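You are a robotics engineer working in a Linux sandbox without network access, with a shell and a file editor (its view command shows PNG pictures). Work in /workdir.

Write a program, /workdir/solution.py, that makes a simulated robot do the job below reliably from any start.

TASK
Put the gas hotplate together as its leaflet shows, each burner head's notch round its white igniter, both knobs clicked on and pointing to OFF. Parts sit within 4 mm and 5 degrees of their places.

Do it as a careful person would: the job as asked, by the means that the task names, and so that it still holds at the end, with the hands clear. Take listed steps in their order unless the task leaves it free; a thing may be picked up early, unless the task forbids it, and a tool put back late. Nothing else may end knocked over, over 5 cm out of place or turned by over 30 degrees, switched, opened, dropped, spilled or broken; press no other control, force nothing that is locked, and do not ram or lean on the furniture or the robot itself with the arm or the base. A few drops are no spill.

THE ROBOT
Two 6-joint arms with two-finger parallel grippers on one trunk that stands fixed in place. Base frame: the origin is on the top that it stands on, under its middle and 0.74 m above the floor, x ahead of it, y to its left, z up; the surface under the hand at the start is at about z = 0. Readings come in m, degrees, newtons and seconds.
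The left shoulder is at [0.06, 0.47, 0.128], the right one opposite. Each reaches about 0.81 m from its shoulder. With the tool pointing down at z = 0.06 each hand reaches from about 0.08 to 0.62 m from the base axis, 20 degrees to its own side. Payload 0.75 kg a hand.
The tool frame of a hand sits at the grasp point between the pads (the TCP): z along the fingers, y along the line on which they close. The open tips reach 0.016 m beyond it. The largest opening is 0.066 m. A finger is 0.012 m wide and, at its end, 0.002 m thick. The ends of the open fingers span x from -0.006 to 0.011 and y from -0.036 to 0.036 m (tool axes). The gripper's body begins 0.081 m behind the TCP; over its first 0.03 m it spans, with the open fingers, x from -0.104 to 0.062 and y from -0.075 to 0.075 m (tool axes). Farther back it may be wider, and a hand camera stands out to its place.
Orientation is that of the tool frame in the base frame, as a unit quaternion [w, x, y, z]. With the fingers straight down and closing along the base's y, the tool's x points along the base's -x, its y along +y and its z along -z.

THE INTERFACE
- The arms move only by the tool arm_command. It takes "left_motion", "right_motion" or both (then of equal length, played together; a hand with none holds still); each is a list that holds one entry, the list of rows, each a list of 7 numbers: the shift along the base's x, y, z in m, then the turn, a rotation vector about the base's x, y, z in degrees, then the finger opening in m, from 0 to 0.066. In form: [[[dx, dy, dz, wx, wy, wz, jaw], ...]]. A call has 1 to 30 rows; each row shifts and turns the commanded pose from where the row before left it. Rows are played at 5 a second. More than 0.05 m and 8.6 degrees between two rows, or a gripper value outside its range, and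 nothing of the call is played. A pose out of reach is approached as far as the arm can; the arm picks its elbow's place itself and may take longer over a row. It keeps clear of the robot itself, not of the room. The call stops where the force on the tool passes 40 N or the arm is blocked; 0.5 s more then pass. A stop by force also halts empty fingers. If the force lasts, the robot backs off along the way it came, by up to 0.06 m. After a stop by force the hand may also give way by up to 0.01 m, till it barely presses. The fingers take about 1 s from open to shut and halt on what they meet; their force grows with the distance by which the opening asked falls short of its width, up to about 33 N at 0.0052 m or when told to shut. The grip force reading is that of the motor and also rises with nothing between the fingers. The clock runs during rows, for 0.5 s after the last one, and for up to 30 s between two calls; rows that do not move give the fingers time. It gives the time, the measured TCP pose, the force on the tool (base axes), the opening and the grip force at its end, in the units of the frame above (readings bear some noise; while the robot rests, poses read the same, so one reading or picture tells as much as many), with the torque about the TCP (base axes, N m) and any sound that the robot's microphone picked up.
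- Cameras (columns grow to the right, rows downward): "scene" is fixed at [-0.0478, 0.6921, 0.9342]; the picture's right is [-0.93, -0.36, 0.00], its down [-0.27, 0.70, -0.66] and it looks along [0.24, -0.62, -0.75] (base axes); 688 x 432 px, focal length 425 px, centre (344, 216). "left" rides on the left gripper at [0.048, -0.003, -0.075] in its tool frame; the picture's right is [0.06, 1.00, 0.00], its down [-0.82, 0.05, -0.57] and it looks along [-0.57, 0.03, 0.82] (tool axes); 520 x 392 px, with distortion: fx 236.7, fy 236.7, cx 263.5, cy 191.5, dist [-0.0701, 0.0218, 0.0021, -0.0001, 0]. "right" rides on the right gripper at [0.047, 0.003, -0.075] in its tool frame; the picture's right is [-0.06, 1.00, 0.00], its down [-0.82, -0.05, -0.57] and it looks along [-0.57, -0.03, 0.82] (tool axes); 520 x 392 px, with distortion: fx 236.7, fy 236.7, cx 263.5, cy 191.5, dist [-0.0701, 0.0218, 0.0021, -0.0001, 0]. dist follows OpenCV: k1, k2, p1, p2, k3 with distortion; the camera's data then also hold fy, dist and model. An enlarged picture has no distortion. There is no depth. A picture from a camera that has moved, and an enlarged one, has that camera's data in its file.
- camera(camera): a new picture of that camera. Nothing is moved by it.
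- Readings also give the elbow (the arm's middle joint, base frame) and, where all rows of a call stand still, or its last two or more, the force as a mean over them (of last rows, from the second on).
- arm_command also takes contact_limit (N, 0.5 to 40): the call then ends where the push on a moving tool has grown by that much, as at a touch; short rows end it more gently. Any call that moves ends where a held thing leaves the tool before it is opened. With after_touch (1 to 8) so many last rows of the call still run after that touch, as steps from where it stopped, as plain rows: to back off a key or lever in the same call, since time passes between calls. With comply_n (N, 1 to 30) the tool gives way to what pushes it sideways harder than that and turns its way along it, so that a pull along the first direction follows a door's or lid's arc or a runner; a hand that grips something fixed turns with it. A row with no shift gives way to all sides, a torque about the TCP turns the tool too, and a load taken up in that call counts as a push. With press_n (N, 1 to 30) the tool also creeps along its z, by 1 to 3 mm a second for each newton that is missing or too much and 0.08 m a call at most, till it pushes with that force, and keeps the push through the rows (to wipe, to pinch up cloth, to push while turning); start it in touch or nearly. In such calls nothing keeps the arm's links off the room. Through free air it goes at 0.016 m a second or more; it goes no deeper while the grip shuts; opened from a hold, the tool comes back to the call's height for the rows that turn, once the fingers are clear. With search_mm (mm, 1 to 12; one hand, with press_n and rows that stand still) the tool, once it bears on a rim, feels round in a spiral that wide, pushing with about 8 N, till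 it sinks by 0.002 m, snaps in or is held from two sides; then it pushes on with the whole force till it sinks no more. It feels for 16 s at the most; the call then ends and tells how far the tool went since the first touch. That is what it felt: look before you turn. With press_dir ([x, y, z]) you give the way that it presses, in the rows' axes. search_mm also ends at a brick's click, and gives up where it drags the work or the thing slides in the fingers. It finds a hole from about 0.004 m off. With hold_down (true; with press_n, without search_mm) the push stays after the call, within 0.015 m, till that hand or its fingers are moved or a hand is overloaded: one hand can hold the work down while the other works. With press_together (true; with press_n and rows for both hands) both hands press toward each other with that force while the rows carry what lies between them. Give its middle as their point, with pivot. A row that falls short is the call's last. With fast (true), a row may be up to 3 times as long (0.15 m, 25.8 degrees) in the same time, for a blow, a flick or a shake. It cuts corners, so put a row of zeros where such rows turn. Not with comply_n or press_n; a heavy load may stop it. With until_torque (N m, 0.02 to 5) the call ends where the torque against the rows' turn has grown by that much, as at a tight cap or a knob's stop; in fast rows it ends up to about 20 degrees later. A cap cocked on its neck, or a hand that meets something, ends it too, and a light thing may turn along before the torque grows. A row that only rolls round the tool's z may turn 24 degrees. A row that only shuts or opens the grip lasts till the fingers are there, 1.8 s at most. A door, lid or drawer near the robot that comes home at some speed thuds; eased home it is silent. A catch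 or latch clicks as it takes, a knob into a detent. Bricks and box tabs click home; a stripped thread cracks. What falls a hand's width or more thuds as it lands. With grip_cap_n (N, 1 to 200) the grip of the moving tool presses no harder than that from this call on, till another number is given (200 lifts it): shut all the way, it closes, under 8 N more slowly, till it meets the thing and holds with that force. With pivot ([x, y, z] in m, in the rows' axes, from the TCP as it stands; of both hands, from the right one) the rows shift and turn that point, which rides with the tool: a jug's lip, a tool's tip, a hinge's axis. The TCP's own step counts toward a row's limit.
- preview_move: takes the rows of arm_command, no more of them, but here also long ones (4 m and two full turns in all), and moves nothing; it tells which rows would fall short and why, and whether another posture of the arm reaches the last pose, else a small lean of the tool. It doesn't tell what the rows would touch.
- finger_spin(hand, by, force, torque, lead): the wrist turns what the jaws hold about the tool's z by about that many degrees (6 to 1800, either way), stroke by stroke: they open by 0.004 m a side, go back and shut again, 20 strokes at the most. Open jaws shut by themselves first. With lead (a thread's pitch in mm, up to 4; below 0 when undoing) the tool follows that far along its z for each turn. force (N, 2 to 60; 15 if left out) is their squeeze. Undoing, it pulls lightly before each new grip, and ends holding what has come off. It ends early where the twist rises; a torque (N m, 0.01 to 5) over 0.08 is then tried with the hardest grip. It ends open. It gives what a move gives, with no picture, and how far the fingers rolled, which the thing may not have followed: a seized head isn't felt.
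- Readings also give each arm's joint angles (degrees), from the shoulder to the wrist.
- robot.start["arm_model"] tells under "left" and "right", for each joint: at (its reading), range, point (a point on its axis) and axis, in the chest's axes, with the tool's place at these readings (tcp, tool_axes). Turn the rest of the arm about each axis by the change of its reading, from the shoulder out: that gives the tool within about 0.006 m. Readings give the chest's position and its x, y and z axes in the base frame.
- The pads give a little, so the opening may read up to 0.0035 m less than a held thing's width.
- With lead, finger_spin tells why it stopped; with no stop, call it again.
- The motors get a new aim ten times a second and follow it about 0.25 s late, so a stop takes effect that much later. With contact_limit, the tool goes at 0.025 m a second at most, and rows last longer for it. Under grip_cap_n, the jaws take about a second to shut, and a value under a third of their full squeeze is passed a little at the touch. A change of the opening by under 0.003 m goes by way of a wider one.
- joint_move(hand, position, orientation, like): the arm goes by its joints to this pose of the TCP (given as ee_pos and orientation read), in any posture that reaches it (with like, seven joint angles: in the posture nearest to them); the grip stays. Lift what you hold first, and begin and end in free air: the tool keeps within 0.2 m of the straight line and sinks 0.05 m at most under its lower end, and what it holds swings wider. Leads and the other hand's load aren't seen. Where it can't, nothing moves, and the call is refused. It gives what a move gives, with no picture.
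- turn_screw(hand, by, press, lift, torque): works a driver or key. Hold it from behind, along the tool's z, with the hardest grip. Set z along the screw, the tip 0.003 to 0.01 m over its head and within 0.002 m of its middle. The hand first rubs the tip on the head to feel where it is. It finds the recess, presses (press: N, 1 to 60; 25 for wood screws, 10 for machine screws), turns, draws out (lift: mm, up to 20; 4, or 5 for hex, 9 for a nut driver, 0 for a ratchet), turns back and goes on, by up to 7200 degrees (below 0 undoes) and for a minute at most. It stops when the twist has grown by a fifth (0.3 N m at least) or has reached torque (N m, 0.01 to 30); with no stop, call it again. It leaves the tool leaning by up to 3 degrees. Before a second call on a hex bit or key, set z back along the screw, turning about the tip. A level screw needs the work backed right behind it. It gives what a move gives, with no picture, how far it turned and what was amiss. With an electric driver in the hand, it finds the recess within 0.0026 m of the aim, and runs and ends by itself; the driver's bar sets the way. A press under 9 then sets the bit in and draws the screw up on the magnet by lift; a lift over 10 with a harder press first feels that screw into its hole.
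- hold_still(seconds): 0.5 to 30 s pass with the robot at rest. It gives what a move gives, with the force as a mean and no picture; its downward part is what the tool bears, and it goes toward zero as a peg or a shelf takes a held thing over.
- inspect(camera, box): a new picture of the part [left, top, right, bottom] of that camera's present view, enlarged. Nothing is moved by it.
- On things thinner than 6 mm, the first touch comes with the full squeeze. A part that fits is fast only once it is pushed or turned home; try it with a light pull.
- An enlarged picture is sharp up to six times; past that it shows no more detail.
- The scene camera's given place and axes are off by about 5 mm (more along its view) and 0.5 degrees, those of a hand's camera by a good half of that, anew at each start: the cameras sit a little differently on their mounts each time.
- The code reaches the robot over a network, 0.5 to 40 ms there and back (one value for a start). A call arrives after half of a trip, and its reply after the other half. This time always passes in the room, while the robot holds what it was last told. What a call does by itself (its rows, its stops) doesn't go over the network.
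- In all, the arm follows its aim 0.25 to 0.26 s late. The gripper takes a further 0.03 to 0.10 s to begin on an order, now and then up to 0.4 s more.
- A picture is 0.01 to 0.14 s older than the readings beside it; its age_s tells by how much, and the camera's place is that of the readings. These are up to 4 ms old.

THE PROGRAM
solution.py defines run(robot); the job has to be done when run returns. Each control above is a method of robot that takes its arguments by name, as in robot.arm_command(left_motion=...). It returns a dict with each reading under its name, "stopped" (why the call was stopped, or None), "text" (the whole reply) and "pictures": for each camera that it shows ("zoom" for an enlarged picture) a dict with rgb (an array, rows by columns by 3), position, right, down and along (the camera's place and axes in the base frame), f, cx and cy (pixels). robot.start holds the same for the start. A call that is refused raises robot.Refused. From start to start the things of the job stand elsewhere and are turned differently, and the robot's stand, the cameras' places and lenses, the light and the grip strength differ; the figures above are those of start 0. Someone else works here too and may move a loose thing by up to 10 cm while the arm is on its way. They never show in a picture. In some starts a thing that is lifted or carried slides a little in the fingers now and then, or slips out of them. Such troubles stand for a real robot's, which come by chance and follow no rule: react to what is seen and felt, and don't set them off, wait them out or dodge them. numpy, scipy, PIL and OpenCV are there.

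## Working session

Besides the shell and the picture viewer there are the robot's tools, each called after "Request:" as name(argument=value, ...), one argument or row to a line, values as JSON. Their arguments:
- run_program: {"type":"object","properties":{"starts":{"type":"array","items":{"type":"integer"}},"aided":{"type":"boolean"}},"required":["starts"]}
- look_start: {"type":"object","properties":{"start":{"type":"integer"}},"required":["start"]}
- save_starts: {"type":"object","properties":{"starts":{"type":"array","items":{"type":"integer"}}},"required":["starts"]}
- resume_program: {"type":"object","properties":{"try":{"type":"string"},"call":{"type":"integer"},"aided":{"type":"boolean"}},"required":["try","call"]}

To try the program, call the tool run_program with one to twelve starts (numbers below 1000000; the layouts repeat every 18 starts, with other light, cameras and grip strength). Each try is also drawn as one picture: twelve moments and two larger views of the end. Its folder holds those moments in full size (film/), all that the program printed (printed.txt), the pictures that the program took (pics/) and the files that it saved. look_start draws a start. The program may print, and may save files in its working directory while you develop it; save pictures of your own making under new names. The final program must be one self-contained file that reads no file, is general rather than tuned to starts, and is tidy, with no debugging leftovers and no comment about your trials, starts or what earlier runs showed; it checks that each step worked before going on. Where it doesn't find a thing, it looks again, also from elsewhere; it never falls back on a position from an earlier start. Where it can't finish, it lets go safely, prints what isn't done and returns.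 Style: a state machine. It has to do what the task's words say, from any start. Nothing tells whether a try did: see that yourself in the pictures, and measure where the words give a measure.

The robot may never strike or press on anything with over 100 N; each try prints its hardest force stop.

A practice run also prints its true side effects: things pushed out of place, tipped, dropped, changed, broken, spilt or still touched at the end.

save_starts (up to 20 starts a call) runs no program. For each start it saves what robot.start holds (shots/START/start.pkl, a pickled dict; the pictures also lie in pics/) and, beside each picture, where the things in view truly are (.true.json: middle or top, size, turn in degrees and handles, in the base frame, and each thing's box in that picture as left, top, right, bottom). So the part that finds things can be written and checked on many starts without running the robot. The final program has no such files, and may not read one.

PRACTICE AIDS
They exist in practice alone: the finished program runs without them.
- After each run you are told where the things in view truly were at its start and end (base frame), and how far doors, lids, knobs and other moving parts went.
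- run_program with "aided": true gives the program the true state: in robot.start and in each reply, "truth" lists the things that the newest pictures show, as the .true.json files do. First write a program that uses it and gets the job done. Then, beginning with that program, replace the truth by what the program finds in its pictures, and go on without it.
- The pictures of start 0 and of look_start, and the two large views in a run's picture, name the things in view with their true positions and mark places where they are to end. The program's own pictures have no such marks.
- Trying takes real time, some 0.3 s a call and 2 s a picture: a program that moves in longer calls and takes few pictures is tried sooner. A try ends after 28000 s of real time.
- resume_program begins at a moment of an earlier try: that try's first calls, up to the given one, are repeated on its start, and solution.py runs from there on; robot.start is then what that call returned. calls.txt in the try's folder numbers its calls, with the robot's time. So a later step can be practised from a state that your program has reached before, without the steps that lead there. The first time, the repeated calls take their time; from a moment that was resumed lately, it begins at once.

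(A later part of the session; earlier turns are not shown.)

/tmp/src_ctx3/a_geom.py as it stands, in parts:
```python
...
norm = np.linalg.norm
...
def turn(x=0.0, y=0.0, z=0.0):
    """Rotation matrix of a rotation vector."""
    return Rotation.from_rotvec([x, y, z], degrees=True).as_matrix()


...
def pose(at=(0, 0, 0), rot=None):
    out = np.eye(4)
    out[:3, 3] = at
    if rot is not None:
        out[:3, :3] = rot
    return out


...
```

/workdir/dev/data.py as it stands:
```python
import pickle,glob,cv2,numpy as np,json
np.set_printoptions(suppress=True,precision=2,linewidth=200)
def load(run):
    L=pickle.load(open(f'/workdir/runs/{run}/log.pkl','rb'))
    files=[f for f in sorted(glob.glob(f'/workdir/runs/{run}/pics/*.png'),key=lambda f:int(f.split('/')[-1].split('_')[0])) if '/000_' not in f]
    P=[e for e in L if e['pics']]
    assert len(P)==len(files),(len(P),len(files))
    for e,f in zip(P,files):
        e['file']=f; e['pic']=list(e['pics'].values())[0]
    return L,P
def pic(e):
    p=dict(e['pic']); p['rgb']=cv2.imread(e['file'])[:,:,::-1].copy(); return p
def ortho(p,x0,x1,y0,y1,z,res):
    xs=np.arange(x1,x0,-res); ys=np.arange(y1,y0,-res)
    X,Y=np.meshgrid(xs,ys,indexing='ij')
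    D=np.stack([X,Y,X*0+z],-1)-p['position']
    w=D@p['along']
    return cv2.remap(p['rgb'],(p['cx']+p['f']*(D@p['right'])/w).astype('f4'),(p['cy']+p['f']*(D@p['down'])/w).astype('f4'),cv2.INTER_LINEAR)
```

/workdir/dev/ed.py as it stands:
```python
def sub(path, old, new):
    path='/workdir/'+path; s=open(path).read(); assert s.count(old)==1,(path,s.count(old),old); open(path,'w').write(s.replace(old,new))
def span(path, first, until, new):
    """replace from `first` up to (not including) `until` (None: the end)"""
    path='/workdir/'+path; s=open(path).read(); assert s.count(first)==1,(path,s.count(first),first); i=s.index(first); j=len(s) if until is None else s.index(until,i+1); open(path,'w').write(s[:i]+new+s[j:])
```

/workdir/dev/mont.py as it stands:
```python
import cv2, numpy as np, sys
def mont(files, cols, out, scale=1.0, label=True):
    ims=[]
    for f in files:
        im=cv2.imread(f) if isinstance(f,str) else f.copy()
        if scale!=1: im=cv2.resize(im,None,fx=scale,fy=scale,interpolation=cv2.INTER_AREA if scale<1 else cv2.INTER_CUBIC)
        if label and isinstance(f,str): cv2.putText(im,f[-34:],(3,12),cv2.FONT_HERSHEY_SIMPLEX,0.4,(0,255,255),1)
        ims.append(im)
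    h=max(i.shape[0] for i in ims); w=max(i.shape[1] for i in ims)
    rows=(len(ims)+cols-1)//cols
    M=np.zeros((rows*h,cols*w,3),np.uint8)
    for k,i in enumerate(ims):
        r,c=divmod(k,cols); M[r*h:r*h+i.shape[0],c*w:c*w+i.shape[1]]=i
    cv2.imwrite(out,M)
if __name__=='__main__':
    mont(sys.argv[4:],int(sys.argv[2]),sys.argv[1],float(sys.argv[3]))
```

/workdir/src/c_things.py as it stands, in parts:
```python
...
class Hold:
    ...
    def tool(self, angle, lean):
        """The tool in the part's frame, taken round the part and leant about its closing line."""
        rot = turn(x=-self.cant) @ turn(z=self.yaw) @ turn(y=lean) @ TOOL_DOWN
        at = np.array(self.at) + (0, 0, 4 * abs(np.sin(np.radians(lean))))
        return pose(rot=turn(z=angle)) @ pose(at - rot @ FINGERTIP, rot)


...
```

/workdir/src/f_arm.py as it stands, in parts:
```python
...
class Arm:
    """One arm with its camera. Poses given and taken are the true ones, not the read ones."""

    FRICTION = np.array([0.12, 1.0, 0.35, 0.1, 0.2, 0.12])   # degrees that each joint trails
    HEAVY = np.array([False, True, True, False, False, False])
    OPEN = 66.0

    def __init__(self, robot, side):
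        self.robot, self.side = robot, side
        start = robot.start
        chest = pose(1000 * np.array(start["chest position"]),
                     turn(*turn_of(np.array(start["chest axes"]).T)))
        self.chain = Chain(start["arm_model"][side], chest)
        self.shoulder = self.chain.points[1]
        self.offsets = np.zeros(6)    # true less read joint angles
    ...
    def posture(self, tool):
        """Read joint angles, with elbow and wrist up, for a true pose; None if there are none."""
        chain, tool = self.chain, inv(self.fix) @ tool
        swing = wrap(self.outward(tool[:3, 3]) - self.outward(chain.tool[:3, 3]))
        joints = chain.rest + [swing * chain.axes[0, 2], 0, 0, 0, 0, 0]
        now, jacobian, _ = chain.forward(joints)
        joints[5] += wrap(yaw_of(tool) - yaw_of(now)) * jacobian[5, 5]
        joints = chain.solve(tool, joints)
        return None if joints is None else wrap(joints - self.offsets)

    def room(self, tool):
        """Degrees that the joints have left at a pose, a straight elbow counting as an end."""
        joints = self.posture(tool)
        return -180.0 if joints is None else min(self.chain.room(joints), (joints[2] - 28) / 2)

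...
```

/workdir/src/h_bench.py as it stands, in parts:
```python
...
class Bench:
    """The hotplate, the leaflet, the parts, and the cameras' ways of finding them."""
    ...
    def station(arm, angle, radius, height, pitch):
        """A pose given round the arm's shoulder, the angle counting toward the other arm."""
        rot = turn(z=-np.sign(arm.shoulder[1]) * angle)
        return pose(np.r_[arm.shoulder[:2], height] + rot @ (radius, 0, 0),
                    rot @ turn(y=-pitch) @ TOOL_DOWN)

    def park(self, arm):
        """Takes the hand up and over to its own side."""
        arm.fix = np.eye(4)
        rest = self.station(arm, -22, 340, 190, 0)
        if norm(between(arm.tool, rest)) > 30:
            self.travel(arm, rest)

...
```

```bash
cd /workdir; cd dev; python3 - <<'E'
from core import *
st=pickle.load(open('/workdir/shots/225/start.pkl','rb'))
for k,v in st.items():
    if k not in('pictures','text','arm_model','truth'): print(k,v)
print(st['arm_model']['left']['range'])
class R: start=st
b=Bench(R); a=b.arms[0]
print(a.joints,a.room(a.tool),a.posture(a.tool),a.tool)
rest=b.station(a,-22,340,190,0); print(a.room(rest),a.posture(rest))
E
```

```text
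stopped None
time 0.0
left_ee_pos [0.3541, 0.0389, 0.2195]
left_orientation [-0.013, 0.0, 1.0, 0.02]
left_force [-0.8, 0.3, -0.4]
left_torque [0.09, 0.09, -0.02]
left_finger_gap 0.0661
left_gripper_force 0.0
left_joint angles [55.7, 50.7, 0.0, 9.9, 0.0, 122.2, 55.6]
left_elbow [0.2114, 0.2471, 0.2712]
right_ee_pos [0.3425, -0.3583, 0.2415]
right_orientation [-0.004, -0.001, 1.0, -0.001]
right_force [-0.1, -0.1, -0.9]
right_torque [-0.03, -0.01, -0.01]
right_finger_gap 0.066
right_gripper_force 0.1
right_joint angles [21.5, -10.2, 0.0, 98.8, 0.1, 92.0, 21.4]
right_elbow [0.0657, -0.468, 0.4334]
chest position [0.0001, -0.0002, 0.1281]
chest axes [[1.0, 0.0, 0.0], [0.0, 1.0, 0.0], [0.0, 0.0, 1.0]]
[[-175.0, 175.0], [-104.0, 70.0], [0.0, 0.0], [2.0, 178.0], [-175.0, 175.0], [-105.0, 126.0], [-175.0, 175.0]]
[ 55.71  51.67   7.99  -0.02 123.09  55.65] -10.026000932993455 [ 55.71  51.69   7.95  -0.02 123.12  55.65] [[ -1.     0.    -0.03 354.1 ]
 [ -0.     1.     0.04  38.9 ]
 [  0.03   0.04  -1.   219.5 ]
 [  0.     0.     0.     1.  ]]
-80.6024368883399 [-22.    85.58 -78.6   -0.02 173.07  -0.06]
```

```bash
cd /workdir/dev; python3 - <<'E'
from core import *
import os
for s in sorted(map(int,os.listdir('/workdir/shots'))):
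    st=pickle.load(open(f'/workdir/shots/{s}/start.pkl','rb'))
    print(s,*[(np.round(np.array(st[h+'_ee_pos'])*1000).astype(int).tolist(),np.round(st[h+'_joint angles']).astype(int)[[0,1,3,4,5,6]].tolist()) for h in('left','right')])
print(st['arm_model']['left']['axis'])
E
```

```text
0 ([330, 128, 240], [52, 16, 66, 0, 98, 52]) ([312, -168, 240], [50, 7, 79, 0, 95, 50])
1 ([307, 177, 295], [50, 7, 68, 0, 105, 50]) ([329, -132, 240], [52, 15, 67, 0, 98, 51])
2 ([339, 103, 267], [53, 24, 48, 0, 108, 53]) ([311, -169, 240], [50, 7, 79, 0, 95, 50])
3 ([346, 76, 239], [54, 30, 45, 0, 106, 54]) ([396, -470, 235], [0, -4, 94, 0, 91, 0])
4 ([319, 155, 240], [51, 10, 74, 0, 96, 50]) ([314, -165, 285], [50, 9, 67, 0, 104, 50])
5 ([300, 190, 305], [50, 4, 70, 0, 106, 49]) ([351, -52, 238], [55, 39, 29, 0, 113, 55])
6 ([327, 137, 240], [51, 14, 69, 0, 98, 51]) ([337, -107, 239], [53, 21, 58, 0, 101, 52])
7 ([294, 198, 268], [49, 1, 81, 0, 98, 49]) ([338, -105, 239], [53, 22, 58, 0, 101, 53])
8 ([322, 304, 276], [32, -8, 90, 0, 99, 32]) ([397, -470, 272], [0, -3, 86, 0, 98, 0])
9 ([290, 23, 239], [63, 36, 35, 0, 111, 63]) ([299, -293, 324], [36, -9, 81, 0, 108, 36])
10 ([299, 192, 261], [49, 2, 81, 0, 97, 49]) ([337, -108, 239], [52, 21, 59, 0, 101, 52])
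11 ([308, 176, 241], [50, 5, 81, 0, 94, 50]) ([329, -132, 240], [52, 15, 67, 0, 98, 51])
12 ([310, 173, 240], [50, 6, 80, 0, 95, 50]) ([334, -118, 270], [52, 20, 54, 0, 106, 52])
13 ([291, 202, 295], [49, 1, 76, 0, 104, 49]) ([397, -470, 290], [0, -3, 81, 0, 102, 0])
14 ([324, 144, 281], [51, 14, 61, 0, 105, 51]) ([326, -138, 240], [51, 14, 69, 0, 97, 51])
15 ([309, 174, 241], [50, 6, 80, 0, 94, 50]) ([347, -70, 238], [54, 32, 42, 0, 108, 54])
16 ([307, 178, 261], [50, 5, 77, 0, 98, 50]) ([355, -684, 228], [-36, 2, 87, 0, 92, -36])
17 ([281, 217, 310], [49, -2, 76, 0, 106, 49]) ([348, -65, 240], [55, 33, 39, 0, 109, 54])
225 ([354, 39, 220], [56, 51, 10, 0, 122, 56]) ([342, -358, 242], [22, -10, 99, 0, 92, 21])
300 ([313, 167, 240], [50, 7, 78, 0, 95, 50]) ([314, -164, 240], [50, 8, 78, 0, 95, 50])
301 ([396, 278, 241], [30, 6, 80, 0, 94, 30]) ([396, -471, 236], [0, -4, 93, 0, 92, 0])
302 ([320, 152, 240], [51, 11, 74, 0, 96, 51]) ([333, -122, 240], [52, 18, 64, 0, 99, 52])
303 ([316, 160, 241], [50, 9, 76, 0, 96, 50]) ([333, -118, 240], [52, 18, 63, 0, 100, 52])
304 ([295, 196, 275], [49, 2, 79, 0, 100, 49]) ([345, -80, 239], [54, 28, 47, 0, 105, 54])
305 ([349, 280, 241], [33, -2, 90, 0, 93, 33]) ([352, -42, 239], [56, 46, 16, 0, 119, 56])
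306 ([342, 94, 239], [53, 25, 53, 0, 103, 53]) ([307, -177, 240], [50, 5, 81, 0, 94, 50])
307 ([330, 128, 266], [52, 17, 59, 0, 104, 52]) ([278, -82, 284], [61, 21, 50, 0, 110, 60])
308 ([327, 136, 239], [51, 14, 69, 0, 98, 51]) ([326, -139, 240], [51, 14, 70, 0, 97, 51])
309 ([343, 90, 264], [53, 28, 43, 0, 110, 53]) ([396, -471, 260], [0, -4, 88, 0, 96, 0])
310 ([336, 112, 239], [52, 20, 60, 0, 100, 52]) ([310, -171, 284], [50, 8, 70, 0, 103, 50])
311 ([299, 190, 289], [49, 3, 74, 0, 103, 49]) ([282, -68, 286], [61, 26, 42, 0, 113, 61])
312 ([328, 136, 240], [51, 14, 69, 0, 98, 51]) ([326, -138, 282], [51, 16, 58, 0, 107, 51])
313 ([296, 196, 283], [49, 2, 77, 0, 101, 49]) ([332, -124, 240], [52, 17, 64, 0, 99, 52])
314 ([271, 229, 324], [49, -4, 76, 0, 108, 49]) ([301, -470, 320], [0, -20, 92, 0, 108, 0])
315 ([396, 471, 279], [0, -3, 84, 0, 100, 0]) ([331, -255, 283], [38, -2, 81, 0, 101, 38])
316 ([302, 186, 305], [50, 5, 69, 0, 107, 50]) ([282, -70, 268], [61, 23, 50, 0, 108, 61])
317 ([324, 145, 278], [51, 14, 62, 0, 105, 51]) ([324, -143, 240], [51, 13, 71, 0, 97, 51])
318 ([334, 119, 271], [52, 20, 54, 0, 107, 52]) ([318, -155, 241], [51, 10, 75, 0, 96, 50])
[[0.0, 0.0, -1.0], [0.7885, 0.615, 0.0], [0.0, 0.0, 0.0], [0.7885, 0.615, 0.0], [-0.5917, 0.7587, -0.2725], [0.7884, 0.6152, 0.0008], [0.0084, -0.012, 0.9999]]
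```

```bash
cd /workdir/dev; python3 - <<'E'
from ed import *
sub('src/f_arm.py','''        joints = chain.rest + [swing * chain.axes[0, 2], 0, 0, 0, 0, 0]
''','''        joints = np.r_[chain.rest[0] + swing * chain.axes[0, 2], self.EASY]
''')
sub('src/f_arm.py','''    HEAVY = np.array([False, True, True, False, False, False])
''','''    HEAVY = np.array([False, True, True, False, False, False])
    EASY = (10.0, 75.0, 0.0, 95.0, 0.0)    # the outer five joints with the hand down at half reach
''')
E
python3 - <<'E'
from core import *
import os
rng=np.random.default_rng(0)
poses=None; ref=None
for s in sorted(map(int,os.listdir('/workdir/shots'))):
    class R: start=pickle.load(open(f'/workdir/shots/{s}/start.pkl','rb'))
    b=Bench(R); out=[]
    for a in b.arms:
        def play(aims,rest=2,a=a):
            out.append((len(aims),np.abs(np.diff(aims,axis=0)).max().round(1),min(a.chain.room(j) for j in aims).round(1))); a.joints=aims[-1]
        a._play=play; b.park(a)
    if poses is None:
        poses=[[b.station(a,rng.uniform(-30,90),rng.uniform(110,700),rng.uniform(10,300),0)@pose(rot=turn(z=rng.uniform(-180,180))@turn(y=rng.uniform(-40,40))) for _ in range(300)] for a in b.arms]
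    rooms=np.array([[a.room(p) for p in P] for a,P in zip(b.arms,poses)])
    if ref is None: ref=rooms
    d=np.abs(np.maximum(rooms,0)-np.maximum(ref,0)).max()
    if d>1.5 or s in(0,225,305,5): print(s,out,(rooms>2).mean().round(3),d.round(1))
E
```

```text
0 [(20, np.float64(6.1), np.float64(27.4)), (19, np.float64(6.4), np.float64(31.2))] 0.723 0.0
5 [(19, np.float64(6.3), np.float64(19.5)), (23, np.float64(5.5), np.float64(12.9))] 0.723 0.2
225 [(23, np.float64(22.0), np.float64(2.9)), (12, np.float64(6.4), np.float64(34.1))] 0.723 0.2
305 [(14, np.float64(6.4), np.float64(33.5)), (23, np.float64(6.4), np.float64(7.0))] 0.723 0.1
```

Request:
save_starts(
  starts=[319,320,321,322,323,324,325,326,327,328,329,330,331,332,333,334,335,336,337,338],
)

```text
shots/319: start.pkl, pics/000_scene.true.json, pics/000_right.true.json, pics/000_left.true.json
shots/320: start.pkl, pics/000_scene.true.json, pics/000_right.true.json, pics/000_left.true.json
shots/321: start.pkl, pics/000_scene.true.json, pics/000_right.true.json, pics/000_left.true.json
shots/322: start.pkl, pics/000_scene.true.json, pics/000_right.true.json, pics/000_left.true.json
shots/323: start.pkl, pics/000_scene.true.json, pics/000_right.true.json, pics/000_left.true.json
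shots/324: start.pkl, pics/000_scene.true.json, pics/000_right.true.json, pics/000_left.true.json
shots/325: start.pkl, pics/000_scene.true.json, pics/000_right.true.json, pics/000_left.true.json
shots/326: start.pkl, pics/000_scene.true.json, pics/000_right.true.json, pics/000_left.true.json
shots/327: start.pkl, pics/000_scene.true.json, pics/000_right.true.json, pics/000_left.true.json
shots/328: start.pkl, pics/000_scene.true.json, pics/000_right.true.json, pics/000_left.true.json
shots/329: start.pkl, pics/000_scene.true.json, pics/000_right.true.json, pics/000_left.true.json
shots/330: start.pkl, pics/000_scene.true.json, pics/000_right.true.json, pics/000_left.true.json
shots/331: start.pkl, pics/000_scene.true.json, pics/000_right.true.json, pics/000_left.true.json
shots/332: start.pkl, pics/000_scene.true.json, pics/000_right.true.json, pics/000_left.true.json
shots/333: start.pkl, pics/000_scene.true.json, pics/000_right.true.json, pics/000_left.true.json
shots/334: start.pkl, pics/000_scene.true.json, pics/000_right.true.json, pics/000_left.true.json
shots/335: start.pkl, pics/000_scene.true.json, pics/000_right.true.json, pics/000_left.true.json
shots/336: start.pkl, pics/000_scene.true.json, pics/000_right.true.json, pics/000_left.true.json
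shots/337: start.pkl, pics/000_scene.true.json, pics/000_right.true.json, pics/000_left.true.json
shots/338: start.pkl, pics/000_scene.true.json, pics/000_right.true.json, pics/000_left.true.json
```

Request:
save_starts(
  starts=[339,340,341,342,343,344,345,346,347,348,349,350,351,352,353,354,355,356,357,358],
)

```text
shots/339: start.pkl, pics/000_scene.true.json, pics/000_right.true.json, pics/000_left.true.json
shots/340: start.pkl, pics/000_scene.true.json, pics/000_right.true.json, pics/000_left.true.json
shots/341: start.pkl, pics/000_scene.true.json, pics/000_right.true.json, pics/000_left.true.json
shots/342: start.pkl, pics/000_scene.true.json, pics/000_right.true.json, pics/000_left.true.json
shots/343: start.pkl, pics/000_scene.true.json, pics/000_right.true.json, pics/000_left.true.json
shots/344: start.pkl, pics/000_scene.true.json, pics/000_right.true.json, pics/000_left.true.json
shots/345: start.pkl, pics/000_scene.true.json, pics/000_right.true.json, pics/000_left.true.json
shots/346: start.pkl, pics/000_scene.true.json, pics/000_right.true.json, pics/000_left.true.json
shots/347: start.pkl, pics/000_scene.true.json, pics/000_right.true.json, pics/000_left.true.json
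shots/348: start.pkl, pics/000_scene.true.json, pics/000_right.true.json, pics/000_left.true.json
shots/349: start.pkl, pics/000_scene.true.json, pics/000_right.true.json, pics/000_left.true.json
shots/350: start.pkl, pics/000_scene.true.json, pics/000_right.true.json, pics/000_left.true.json
shots/351: start.pkl, pics/000_scene.true.json, pics/000_right.true.json, pics/000_left.true.json
shots/352: start.pkl, pics/000_scene.true.json, pics/000_right.true.json, pics/000_left.true.json
shots/353: start.pkl, pics/000_scene.true.json, pics/000_right.true.json, pics/000_left.true.json
shots/354: start.pkl, pics/000_scene.true.json, pics/000_right.true.json, pics/000_left.true.json
shots/355: start.pkl, pics/000_scene.true.json, pics/000_right.true.json, pics/000_left.true.json
shots/356: start.pkl, pics/000_scene.true.json, pics/000_right.true.json, pics/000_left.true.json
shots/357: start.pkl, pics/000_scene.true.json, pics/000_right.true.json, pics/000_left.true.json
shots/358: start.pkl, pics/000_scene.true.json, pics/000_right.true.json, pics/000_left.true.json
```

Request:
save_starts(
  starts=[359,360,361,362,363,364,365,366,367,368,369,370,371,372,373,374,375,376,377,378],
)

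```text
shots/359: start.pkl, pics/000_scene.true.json, pics/000_right.true.json, pics/000_left.true.json
shots/360: start.pkl, pics/000_scene.true.json, pics/000_right.true.json, pics/000_left.true.json
shots/361: start.pkl, pics/000_scene.true.json, pics/000_right.true.json, pics/000_left.true.json
shots/362: start.pkl, pics/000_scene.true.json, pics/000_right.true.json, pics/000_left.true.json
shots/363: start.pkl, pics/000_scene.true.json, pics/000_right.true.json, pics/000_left.true.json
shots/364: start.pkl, pics/000_scene.true.json, pics/000_right.true.json, pics/000_left.true.json
shots/365: start.pkl, pics/000_scene.true.json, pics/000_right.true.json, pics/000_left.true.json
shots/366: start.pkl, pics/000_scene.true.json, pics/000_right.true.json, pics/000_left.true.json
shots/367: start.pkl, pics/000_scene.true.json, pics/000_right.true.json, pics/000_left.true.json
shots/368: start.pkl, pics/000_scene.true.json, pics/000_right.true.json, pics/000_left.true.json
shots/369: start.pkl, pics/000_scene.true.json, pics/000_right.true.json, pics/000_left.true.json
shots/370: start.pkl, pics/000_scene.true.json, pics/000_right.true.json, pics/000_left.true.json
shots/371: start.pkl, pics/000_scene.true.json, pics/000_right.true.json, pics/000_left.true.json
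shots/372: start.pkl, pics/000_scene.true.json, pics/000_right.true.json, pics/000_left.true.json
shots/373: start.pkl, pics/000_scene.true.json, pics/000_right.true.json, pics/000_left.true.json
shots/374: start.pkl, pics/000_scene.true.json, pics/000_right.true.json, pics/000_left.true.json
shots/375: start.pkl, pics/000_scene.true.json, pics/000_right.true.json, pics/000_left.true.json
shots/376: start.pkl, pics/000_scene.true.json, pics/000_right.true.json, pics/000_left.true.json
shots/377: start.pkl, pics/000_scene.true.json, pics/000_right.true.json, pics/000_left.true.json
shots/378: start.pkl, pics/000_scene.true.json, pics/000_right.true.json, pics/000_left.true.json
```

Request:
save_starts(
  starts=[379,380,381,382,383,384,385,386,387,388,389,390,391,392,393,394,395,396,397,398],
)

```text
shots/379: start.pkl, pics/000_scene.true.json, pics/000_right.true.json, pics/000_left.true.json
shots/380: start.pkl, pics/000_scene.true.json, pics/000_right.true.json, pics/000_left.true.json
shots/381: start.pkl, pics/000_scene.true.json, pics/000_right.true.json, pics/000_left.true.json
shots/382: start.pkl, pics/000_scene.true.json, pics/000_right.true.json, pics/000_left.true.json
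shots/383: start.pkl, pics/000_scene.true.json, pics/000_right.true.json, pics/000_left.true.json
shots/384: start.pkl, pics/000_scene.true.json, pics/000_right.true.json, pics/000_left.true.json
shots/385: start.pkl, pics/000_scene.true.json, pics/000_right.true.json, pics/000_left.true.json
shots/386: start.pkl, pics/000_scene.true.json, pics/000_right.true.json, pics/000_left.true.json
shots/387: start.pkl, pics/000_scene.true.json, pics/000_right.true.json, pics/000_left.true.json
shots/388: start.pkl, pics/000_scene.true.json, pics/000_right.true.json, pics/000_left.true.json
shots/389: start.pkl, pics/000_scene.true.json, pics/000_right.true.json, pics/000_left.true.json
shots/390: start.pkl, pics/000_scene.true.json, pics/000_right.true.json, pics/000_left.true.json
shots/391: start.pkl, pics/000_scene.true.json, pics/000_right.true.json, pics/000_left.true.json
shots/392: start.pkl, pics/000_scene.true.json, pics/000_right.true.json, pics/000_left.true.json
shots/393: start.pkl, pics/000_scene.true.json, pics/000_right.true.json, pics/000_left.true.json
shots/394: start.pkl, pics/000_scene.true.json, pics/000_right.true.json, pics/000_left.true.json
shots/395: start.pkl, pics/000_scene.true.json, pics/000_right.true.json, pics/000_left.true.json
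shots/396: start.pkl, pics/000_scene.true.json, pics/000_right.true.json, pics/000_left.true.json
shots/397: start.pkl, pics/000_scene.true.json, pics/000_right.true.json, pics/000_left.true.json
shots/398: start.pkl, pics/000_scene.true.json, pics/000_right.true.json, pics/000_left.true.json
```

Request:
save_starts(
  starts=[399,400,401,402,403,404,405,406,407,408,409,410,411,412,413,414,415,416,417,418],
)

```text
shots/399: start.pkl, pics/000_scene.true.json, pics/000_right.true.json, pics/000_left.true.json
shots/400: start.pkl, pics/000_scene.true.json, pics/000_right.true.json, pics/000_left.true.json
shots/401: start.pkl, pics/000_scene.true.json, pics/000_right.true.json, pics/000_left.true.json
shots/402: start.pkl, pics/000_scene.true.json, pics/000_right.true.json, pics/000_left.true.json
shots/403: start.pkl, pics/000_scene.true.json, pics/000_right.true.json, pics/000_left.true.json
shots/404: start.pkl, pics/000_scene.true.json, pics/000_right.true.json, pics/000_left.true.json
shots/405: start.pkl, pics/000_scene.true.json, pics/000_right.true.json, pics/000_left.true.json
shots/406: start.pkl, pics/000_scene.true.json, pics/000_right.true.json, pics/000_left.true.json
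shots/407: start.pkl, pics/000_scene.true.json, pics/000_right.true.json, pics/000_left.true.json
shots/408: start.pkl, pics/000_scene.true.json, pics/000_right.true.json, pics/000_left.true.json
shots/409: start.pkl, pics/000_scene.true.json, pics/000_right.true.json, pics/000_left.true.json
shots/410: start.pkl, pics/000_scene.true.json, pics/000_right.true.json, pics/000_left.true.json
shots/411: start.pkl, pics/000_scene.true.json, pics/000_right.true.json, pics/000_left.true.json
shots/412: start.pkl, pics/000_scene.true.json, pics/000_right.true.json, pics/000_left.true.json
shots/413: start.pkl, pics/000_scene.true.json, pics/000_right.true.json, pics/000_left.true.json
shots/414: start.pkl, pics/000_scene.true.json, pics/000_right.true.json, pics/000_left.true.json
shots/415: start.pkl, pics/000_scene.true.json, pics/000_right.true.json, pics/000_left.true.json
shots/416: start.pkl, pics/000_scene.true.json, pics/000_right.true.json, pics/000_left.true.json
shots/417: start.pkl, pics/000_scene.true.json, pics/000_right.true.json, pics/000_left.true.json
shots/418: start.pkl, pics/000_scene.true.json, pics/000_right.true.json, pics/000_left.true.json
```

Request:
save_starts(
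  starts=[419,420,421,422,423,424,425,426,427,428,429,430,431,432,433,434,435,436,437,438],
)

```text
shots/419: start.pkl, pics/000_scene.true.json, pics/000_right.true.json, pics/000_left.true.json
shots/420: start.pkl, pics/000_scene.true.json, pics/000_right.true.json, pics/000_left.true.json
shots/421: start.pkl, pics/000_scene.true.json, pics/000_right.true.json, pics/000_left.true.json
shots/422: start.pkl, pics/000_scene.true.json, pics/000_right.true.json, pics/000_left.true.json
shots/423: start.pkl, pics/000_scene.true.json, pics/000_right.true.json, pics/000_left.true.json
shots/424: start.pkl, pics/000_scene.true.json, pics/000_right.true.json, pics/000_left.true.json
shots/425: start.pkl, pics/000_scene.true.json, pics/000_right.true.json, pics/000_left.true.json
shots/426: start.pkl, pics/000_scene.true.json, pics/000_right.true.json, pics/000_left.true.json
shots/427: start.pkl, pics/000_scene.true.json, pics/000_right.true.json, pics/000_left.true.json
shots/428: start.pkl, pics/000_scene.true.json, pics/000_right.true.json, pics/000_left.true.json
shots/429: start.pkl, pics/000_scene.true.json, pics/000_right.true.json, pics/000_left.true.json
shots/430: start.pkl, pics/000_scene.true.json, pics/000_right.true.json, pics/000_left.true.json
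shots/431: start.pkl, pics/000_scene.true.json, pics/000_right.true.json, pics/000_left.true.json
shots/432: start.pkl, pics/000_scene.true.json, pics/000_right.true.json, pics/000_left.true.json
shots/433: start.pkl, pics/000_scene.true.json, pics/000_right.true.json, pics/000_left.true.json
shots/434: start.pkl, pics/000_scene.true.json, pics/000_right.true.json, pics/000_left.true.json
shots/435: start.pkl, pics/000_scene.true.json, pics/000_right.true.json, pics/000_left.true.json
shots/436: start.pkl, pics/000_scene.true.json, pics/000_right.true.json, pics/000_left.true.json
shots/437: start.pkl, pics/000_scene.true.json, pics/000_right.true.json, pics/000_left.true.json
shots/438: start.pkl, pics/000_scene.true.json, pics/000_right.true.json, pics/000_left.true.json
```

```bash
cd /workdir; cd dev; cat > screen.py <<'E'
from core import *
import os
T={}
for s in sorted(map(int,os.listdir('/workdir/shots'))):
    st=pickle.load(open(f'/workdir/shots/{s}/start.pkl','rb')); r={}
    class R: start=st
    b=Bench(R)
    P=[a.tool[:3,3] for a in b.arms]
    r['elbow']=min(a.joints[2] for a in b.arms); r['apart']=norm(P[0]-P[1]); r['x']=max(p[0] for p in P); r['xmin']=min(p[0] for p in P); r['z']=min(p[2] for p in P); r['zmax']=max(p[2] for p in P); r['out']=max(abs(p[1]) for p in P)
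    r['j4']=max(abs(a.joints[3]) for a in b.arms)
    for a in b.arms:
        def play(aims,rest=2,a=a): a.joints=aims[-1]
        a._play=play
        try: b.park(a)
        except Trouble as t: print(s,t)
    H=[st['pictures'][c]['rgb'].astype('f4') for c in('left','right')]; S=st['pictures']['scene']; 
    g=[h.mean(2) for h in H]
    r['dark']=min(np.percentile(x[:130],50) for x in g); r['scene']=S['rgb'].mean(); r['sat']=max((x[:130]>245).mean() for x in g)
    r['noise']=max(np.abs(x-cv2.GaussianBlur(x,(0,0),1.5)).clip(0,3).mean() for x in g)
    r['sharp']=min(np.percentile(np.abs(cv2.Laplacian(x,-1)),99.8)/np.percentile(np.abs(cv2.Laplacian(cv2.GaussianBlur(x,(0,0),2),-1)),99.8) for x in g)
    r['cast']=np.mean([h[...,0].mean()/h[...,2].mean() for h in H]); r['f']=st['pictures']['left']['f']; r['sf']=S['f']
    r['sx'],r['sy'],r['sz']=S['position']
    T[s]=r
for k in r:
    o=sorted(T,key=lambda s:T[s][k]); print(k,[(s,round(float(T[s][k]),2)) for s in o[:4]],'med',round(float(T[o[len(o)//2]][k]),2),[(s,round(float(T[s][k]),2)) for s in o[-4:]])
E
python3 screen.py
```

```text
elbow [(225, 7.99), (369, 14.79), (305, 16.06), (401, 17.29)] med 60.56 [(8, 85.62), (337, 85.76), (323, 87.35), (405, 93.11)]
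apart [(344, 216.33), (307, 217.51), (380, 228.84), (375, 229.34)] med 296.93 [(413, 878.5), (323, 882.93), (395, 894.65), (431, 921.92)]
x [(430, 296.9), (311, 299.0), (9, 299.1), (333, 299.9)] med 338.5 [(422, 397.3), (332, 403.3), (351, 407.9), (404, 410.2)]
xmin [(414, 266.2), (358, 269.1), (348, 269.1), (314, 271.2)] med 314.0 [(369, 352.1), (301, 396.2), (404, 396.3), (332, 396.5)]
z [(225, 219.5), (359, 225.9), (377, 225.9), (431, 226.2)] med 239.6 [(373, 297.7), (333, 316.3), (314, 319.6), (350, 321.2)]
zmax [(3, 238.6), (417, 238.8), (399, 239.2), (344, 239.2)] med 266.4 [(314, 324.0), (9, 324.0), (350, 325.3), (359, 332.0)]
out [(414, 115.2), (344, 122.7), (307, 128.4), (374, 132.0)] med 178.3 [(377, 633.1), (341, 633.1), (376, 684.2), (16, 684.3)]
j4 [(402, 0.0), (350, 0.0), (419, 0.01), (381, 0.01)] med 0.08 [(357, 0.18), (404, 0.18), (390, 0.19), (320, 0.22)]
dark [(351, 65.67), (410, 66.67), (407, 67.33), (11, 70.67)] med 105.0 [(310, 182.0), (316, 182.0), (357, 183.0), (366, 194.33)]
scene [(422, 85.49), (434, 88.22), (304, 88.78), (1, 91.33)] med 116.07 [(388, 149.78), (316, 150.93), (354, 156.44), (389, 169.36)]
sat [(2, 0.0), (3, 0.0), (5, 0.0), (8, 0.0)] med 0.0 [(397, 0.12), (389, 0.14), (362, 0.15), (375, 0.23)]
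noise [(352, 1.14), (376, 1.16), (326, 1.19), (340, 1.19)] med 1.28 [(333, 1.4), (341, 1.43), (309, 1.43), (375, 1.44)]
sharp [(352, 3.85), (380, 3.86), (374, 3.92), (385, 4.03)] med 6.63 [(311, 12.64), (426, 12.74), (398, 12.96), (373, 13.37)]
cast [(415, 1.13), (364, 1.15), (329, 1.15), (352, 1.17)] med 1.34 [(422, 1.63), (417, 1.66), (377, 1.67), (395, 1.68)]
f [(0, 236.7), (1, 236.7), (2, 236.7), (3, 236.7)] med 236.7 [(435, 236.7), (436, 236.7), (437, 236.7), (438, 236.7)]
sf [(319, 363.5), (401, 367.5), (364, 371.2), (409, 373.0)] med 593.5 [(434, 593.5), (435, 593.5), (436, 593.5), (438, 593.5)]
sx [(393, -0.81), (353, -0.8), (376, -0.79), (312, -0.77)] med -0.28 [(401, 0.07), (364, 0.08), (324, 0.09), (319, 0.1)]
sy [(368, -1.63), (351, -1.47), (411, -1.42), (16, -1.37)] med -0.63 [(353, 1.23), (403, 1.26), (14, 1.32), (393, 1.58)]
sz [(430, 0.47), (426, 0.47), (15, 0.56), (375, 0.75)] med 1.16 [(405, 1.53), (307, 1.54), (326, 1.55), (355, 1.55)]
```

```bash
cd /workdir && ls dev src runs | head -120
```

```text
dev:
backlash.py
bear_test.py
bias.py
body.py
build.sh
core.py
data.py
drops.sh
ed.py
ev.sh
final_026.py
final_029.py
fing.pkl
fing2.py
fing3.py
fing4.py
fing5.py
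fing_test.py
gaps.py
grates.py
hist.py
hp.pkl
inserts.py
last.py
leads.py
lib0.py
margins.py
mont.py
moved.py
nearfoot.py
p.sh
plan_test.py
plot.py
remeasure.py
retries.py
sag.py
scene_test.py
screen.py
show.py
slides.py
spy.py
steps.py
sups.py
t1.py
t10.py
t11.py
t12.py
t2.py
t3.py
t4.py
t5.py
t6.py
t7.py
t8.py
t9.py
x_blind.py
x_drop2.py
x_foot.py
x_hold.py
x_probe.py
x_redo.py
x_short.py
x_survey.py
yawtest.py

runs:
002_start1
003_start13
004_start13
005_start13
005_start2
006_start13
007_start0
007_start17
007_start2
008_start11
008_start3
009_start11
009_start3
010_start11
010_start3
010_start7
011_start0
011_start11
011_start3
011_start4
011_start7
012_start0
012_start11
012_start17
012_start3
012_start5
012_start7
013_start0
014_start0
015_start0
015_start11
015_start12
015_start3
015_start5
015_start7
015_start8
015_start9
016_start3
016_start5
017_start24
017_start28
017_start32
017_start33
017_start34
017_start35
017_start7
017_start8
018_start36
018_start37
018_start38
018_start39
018_start41
018_start45
```

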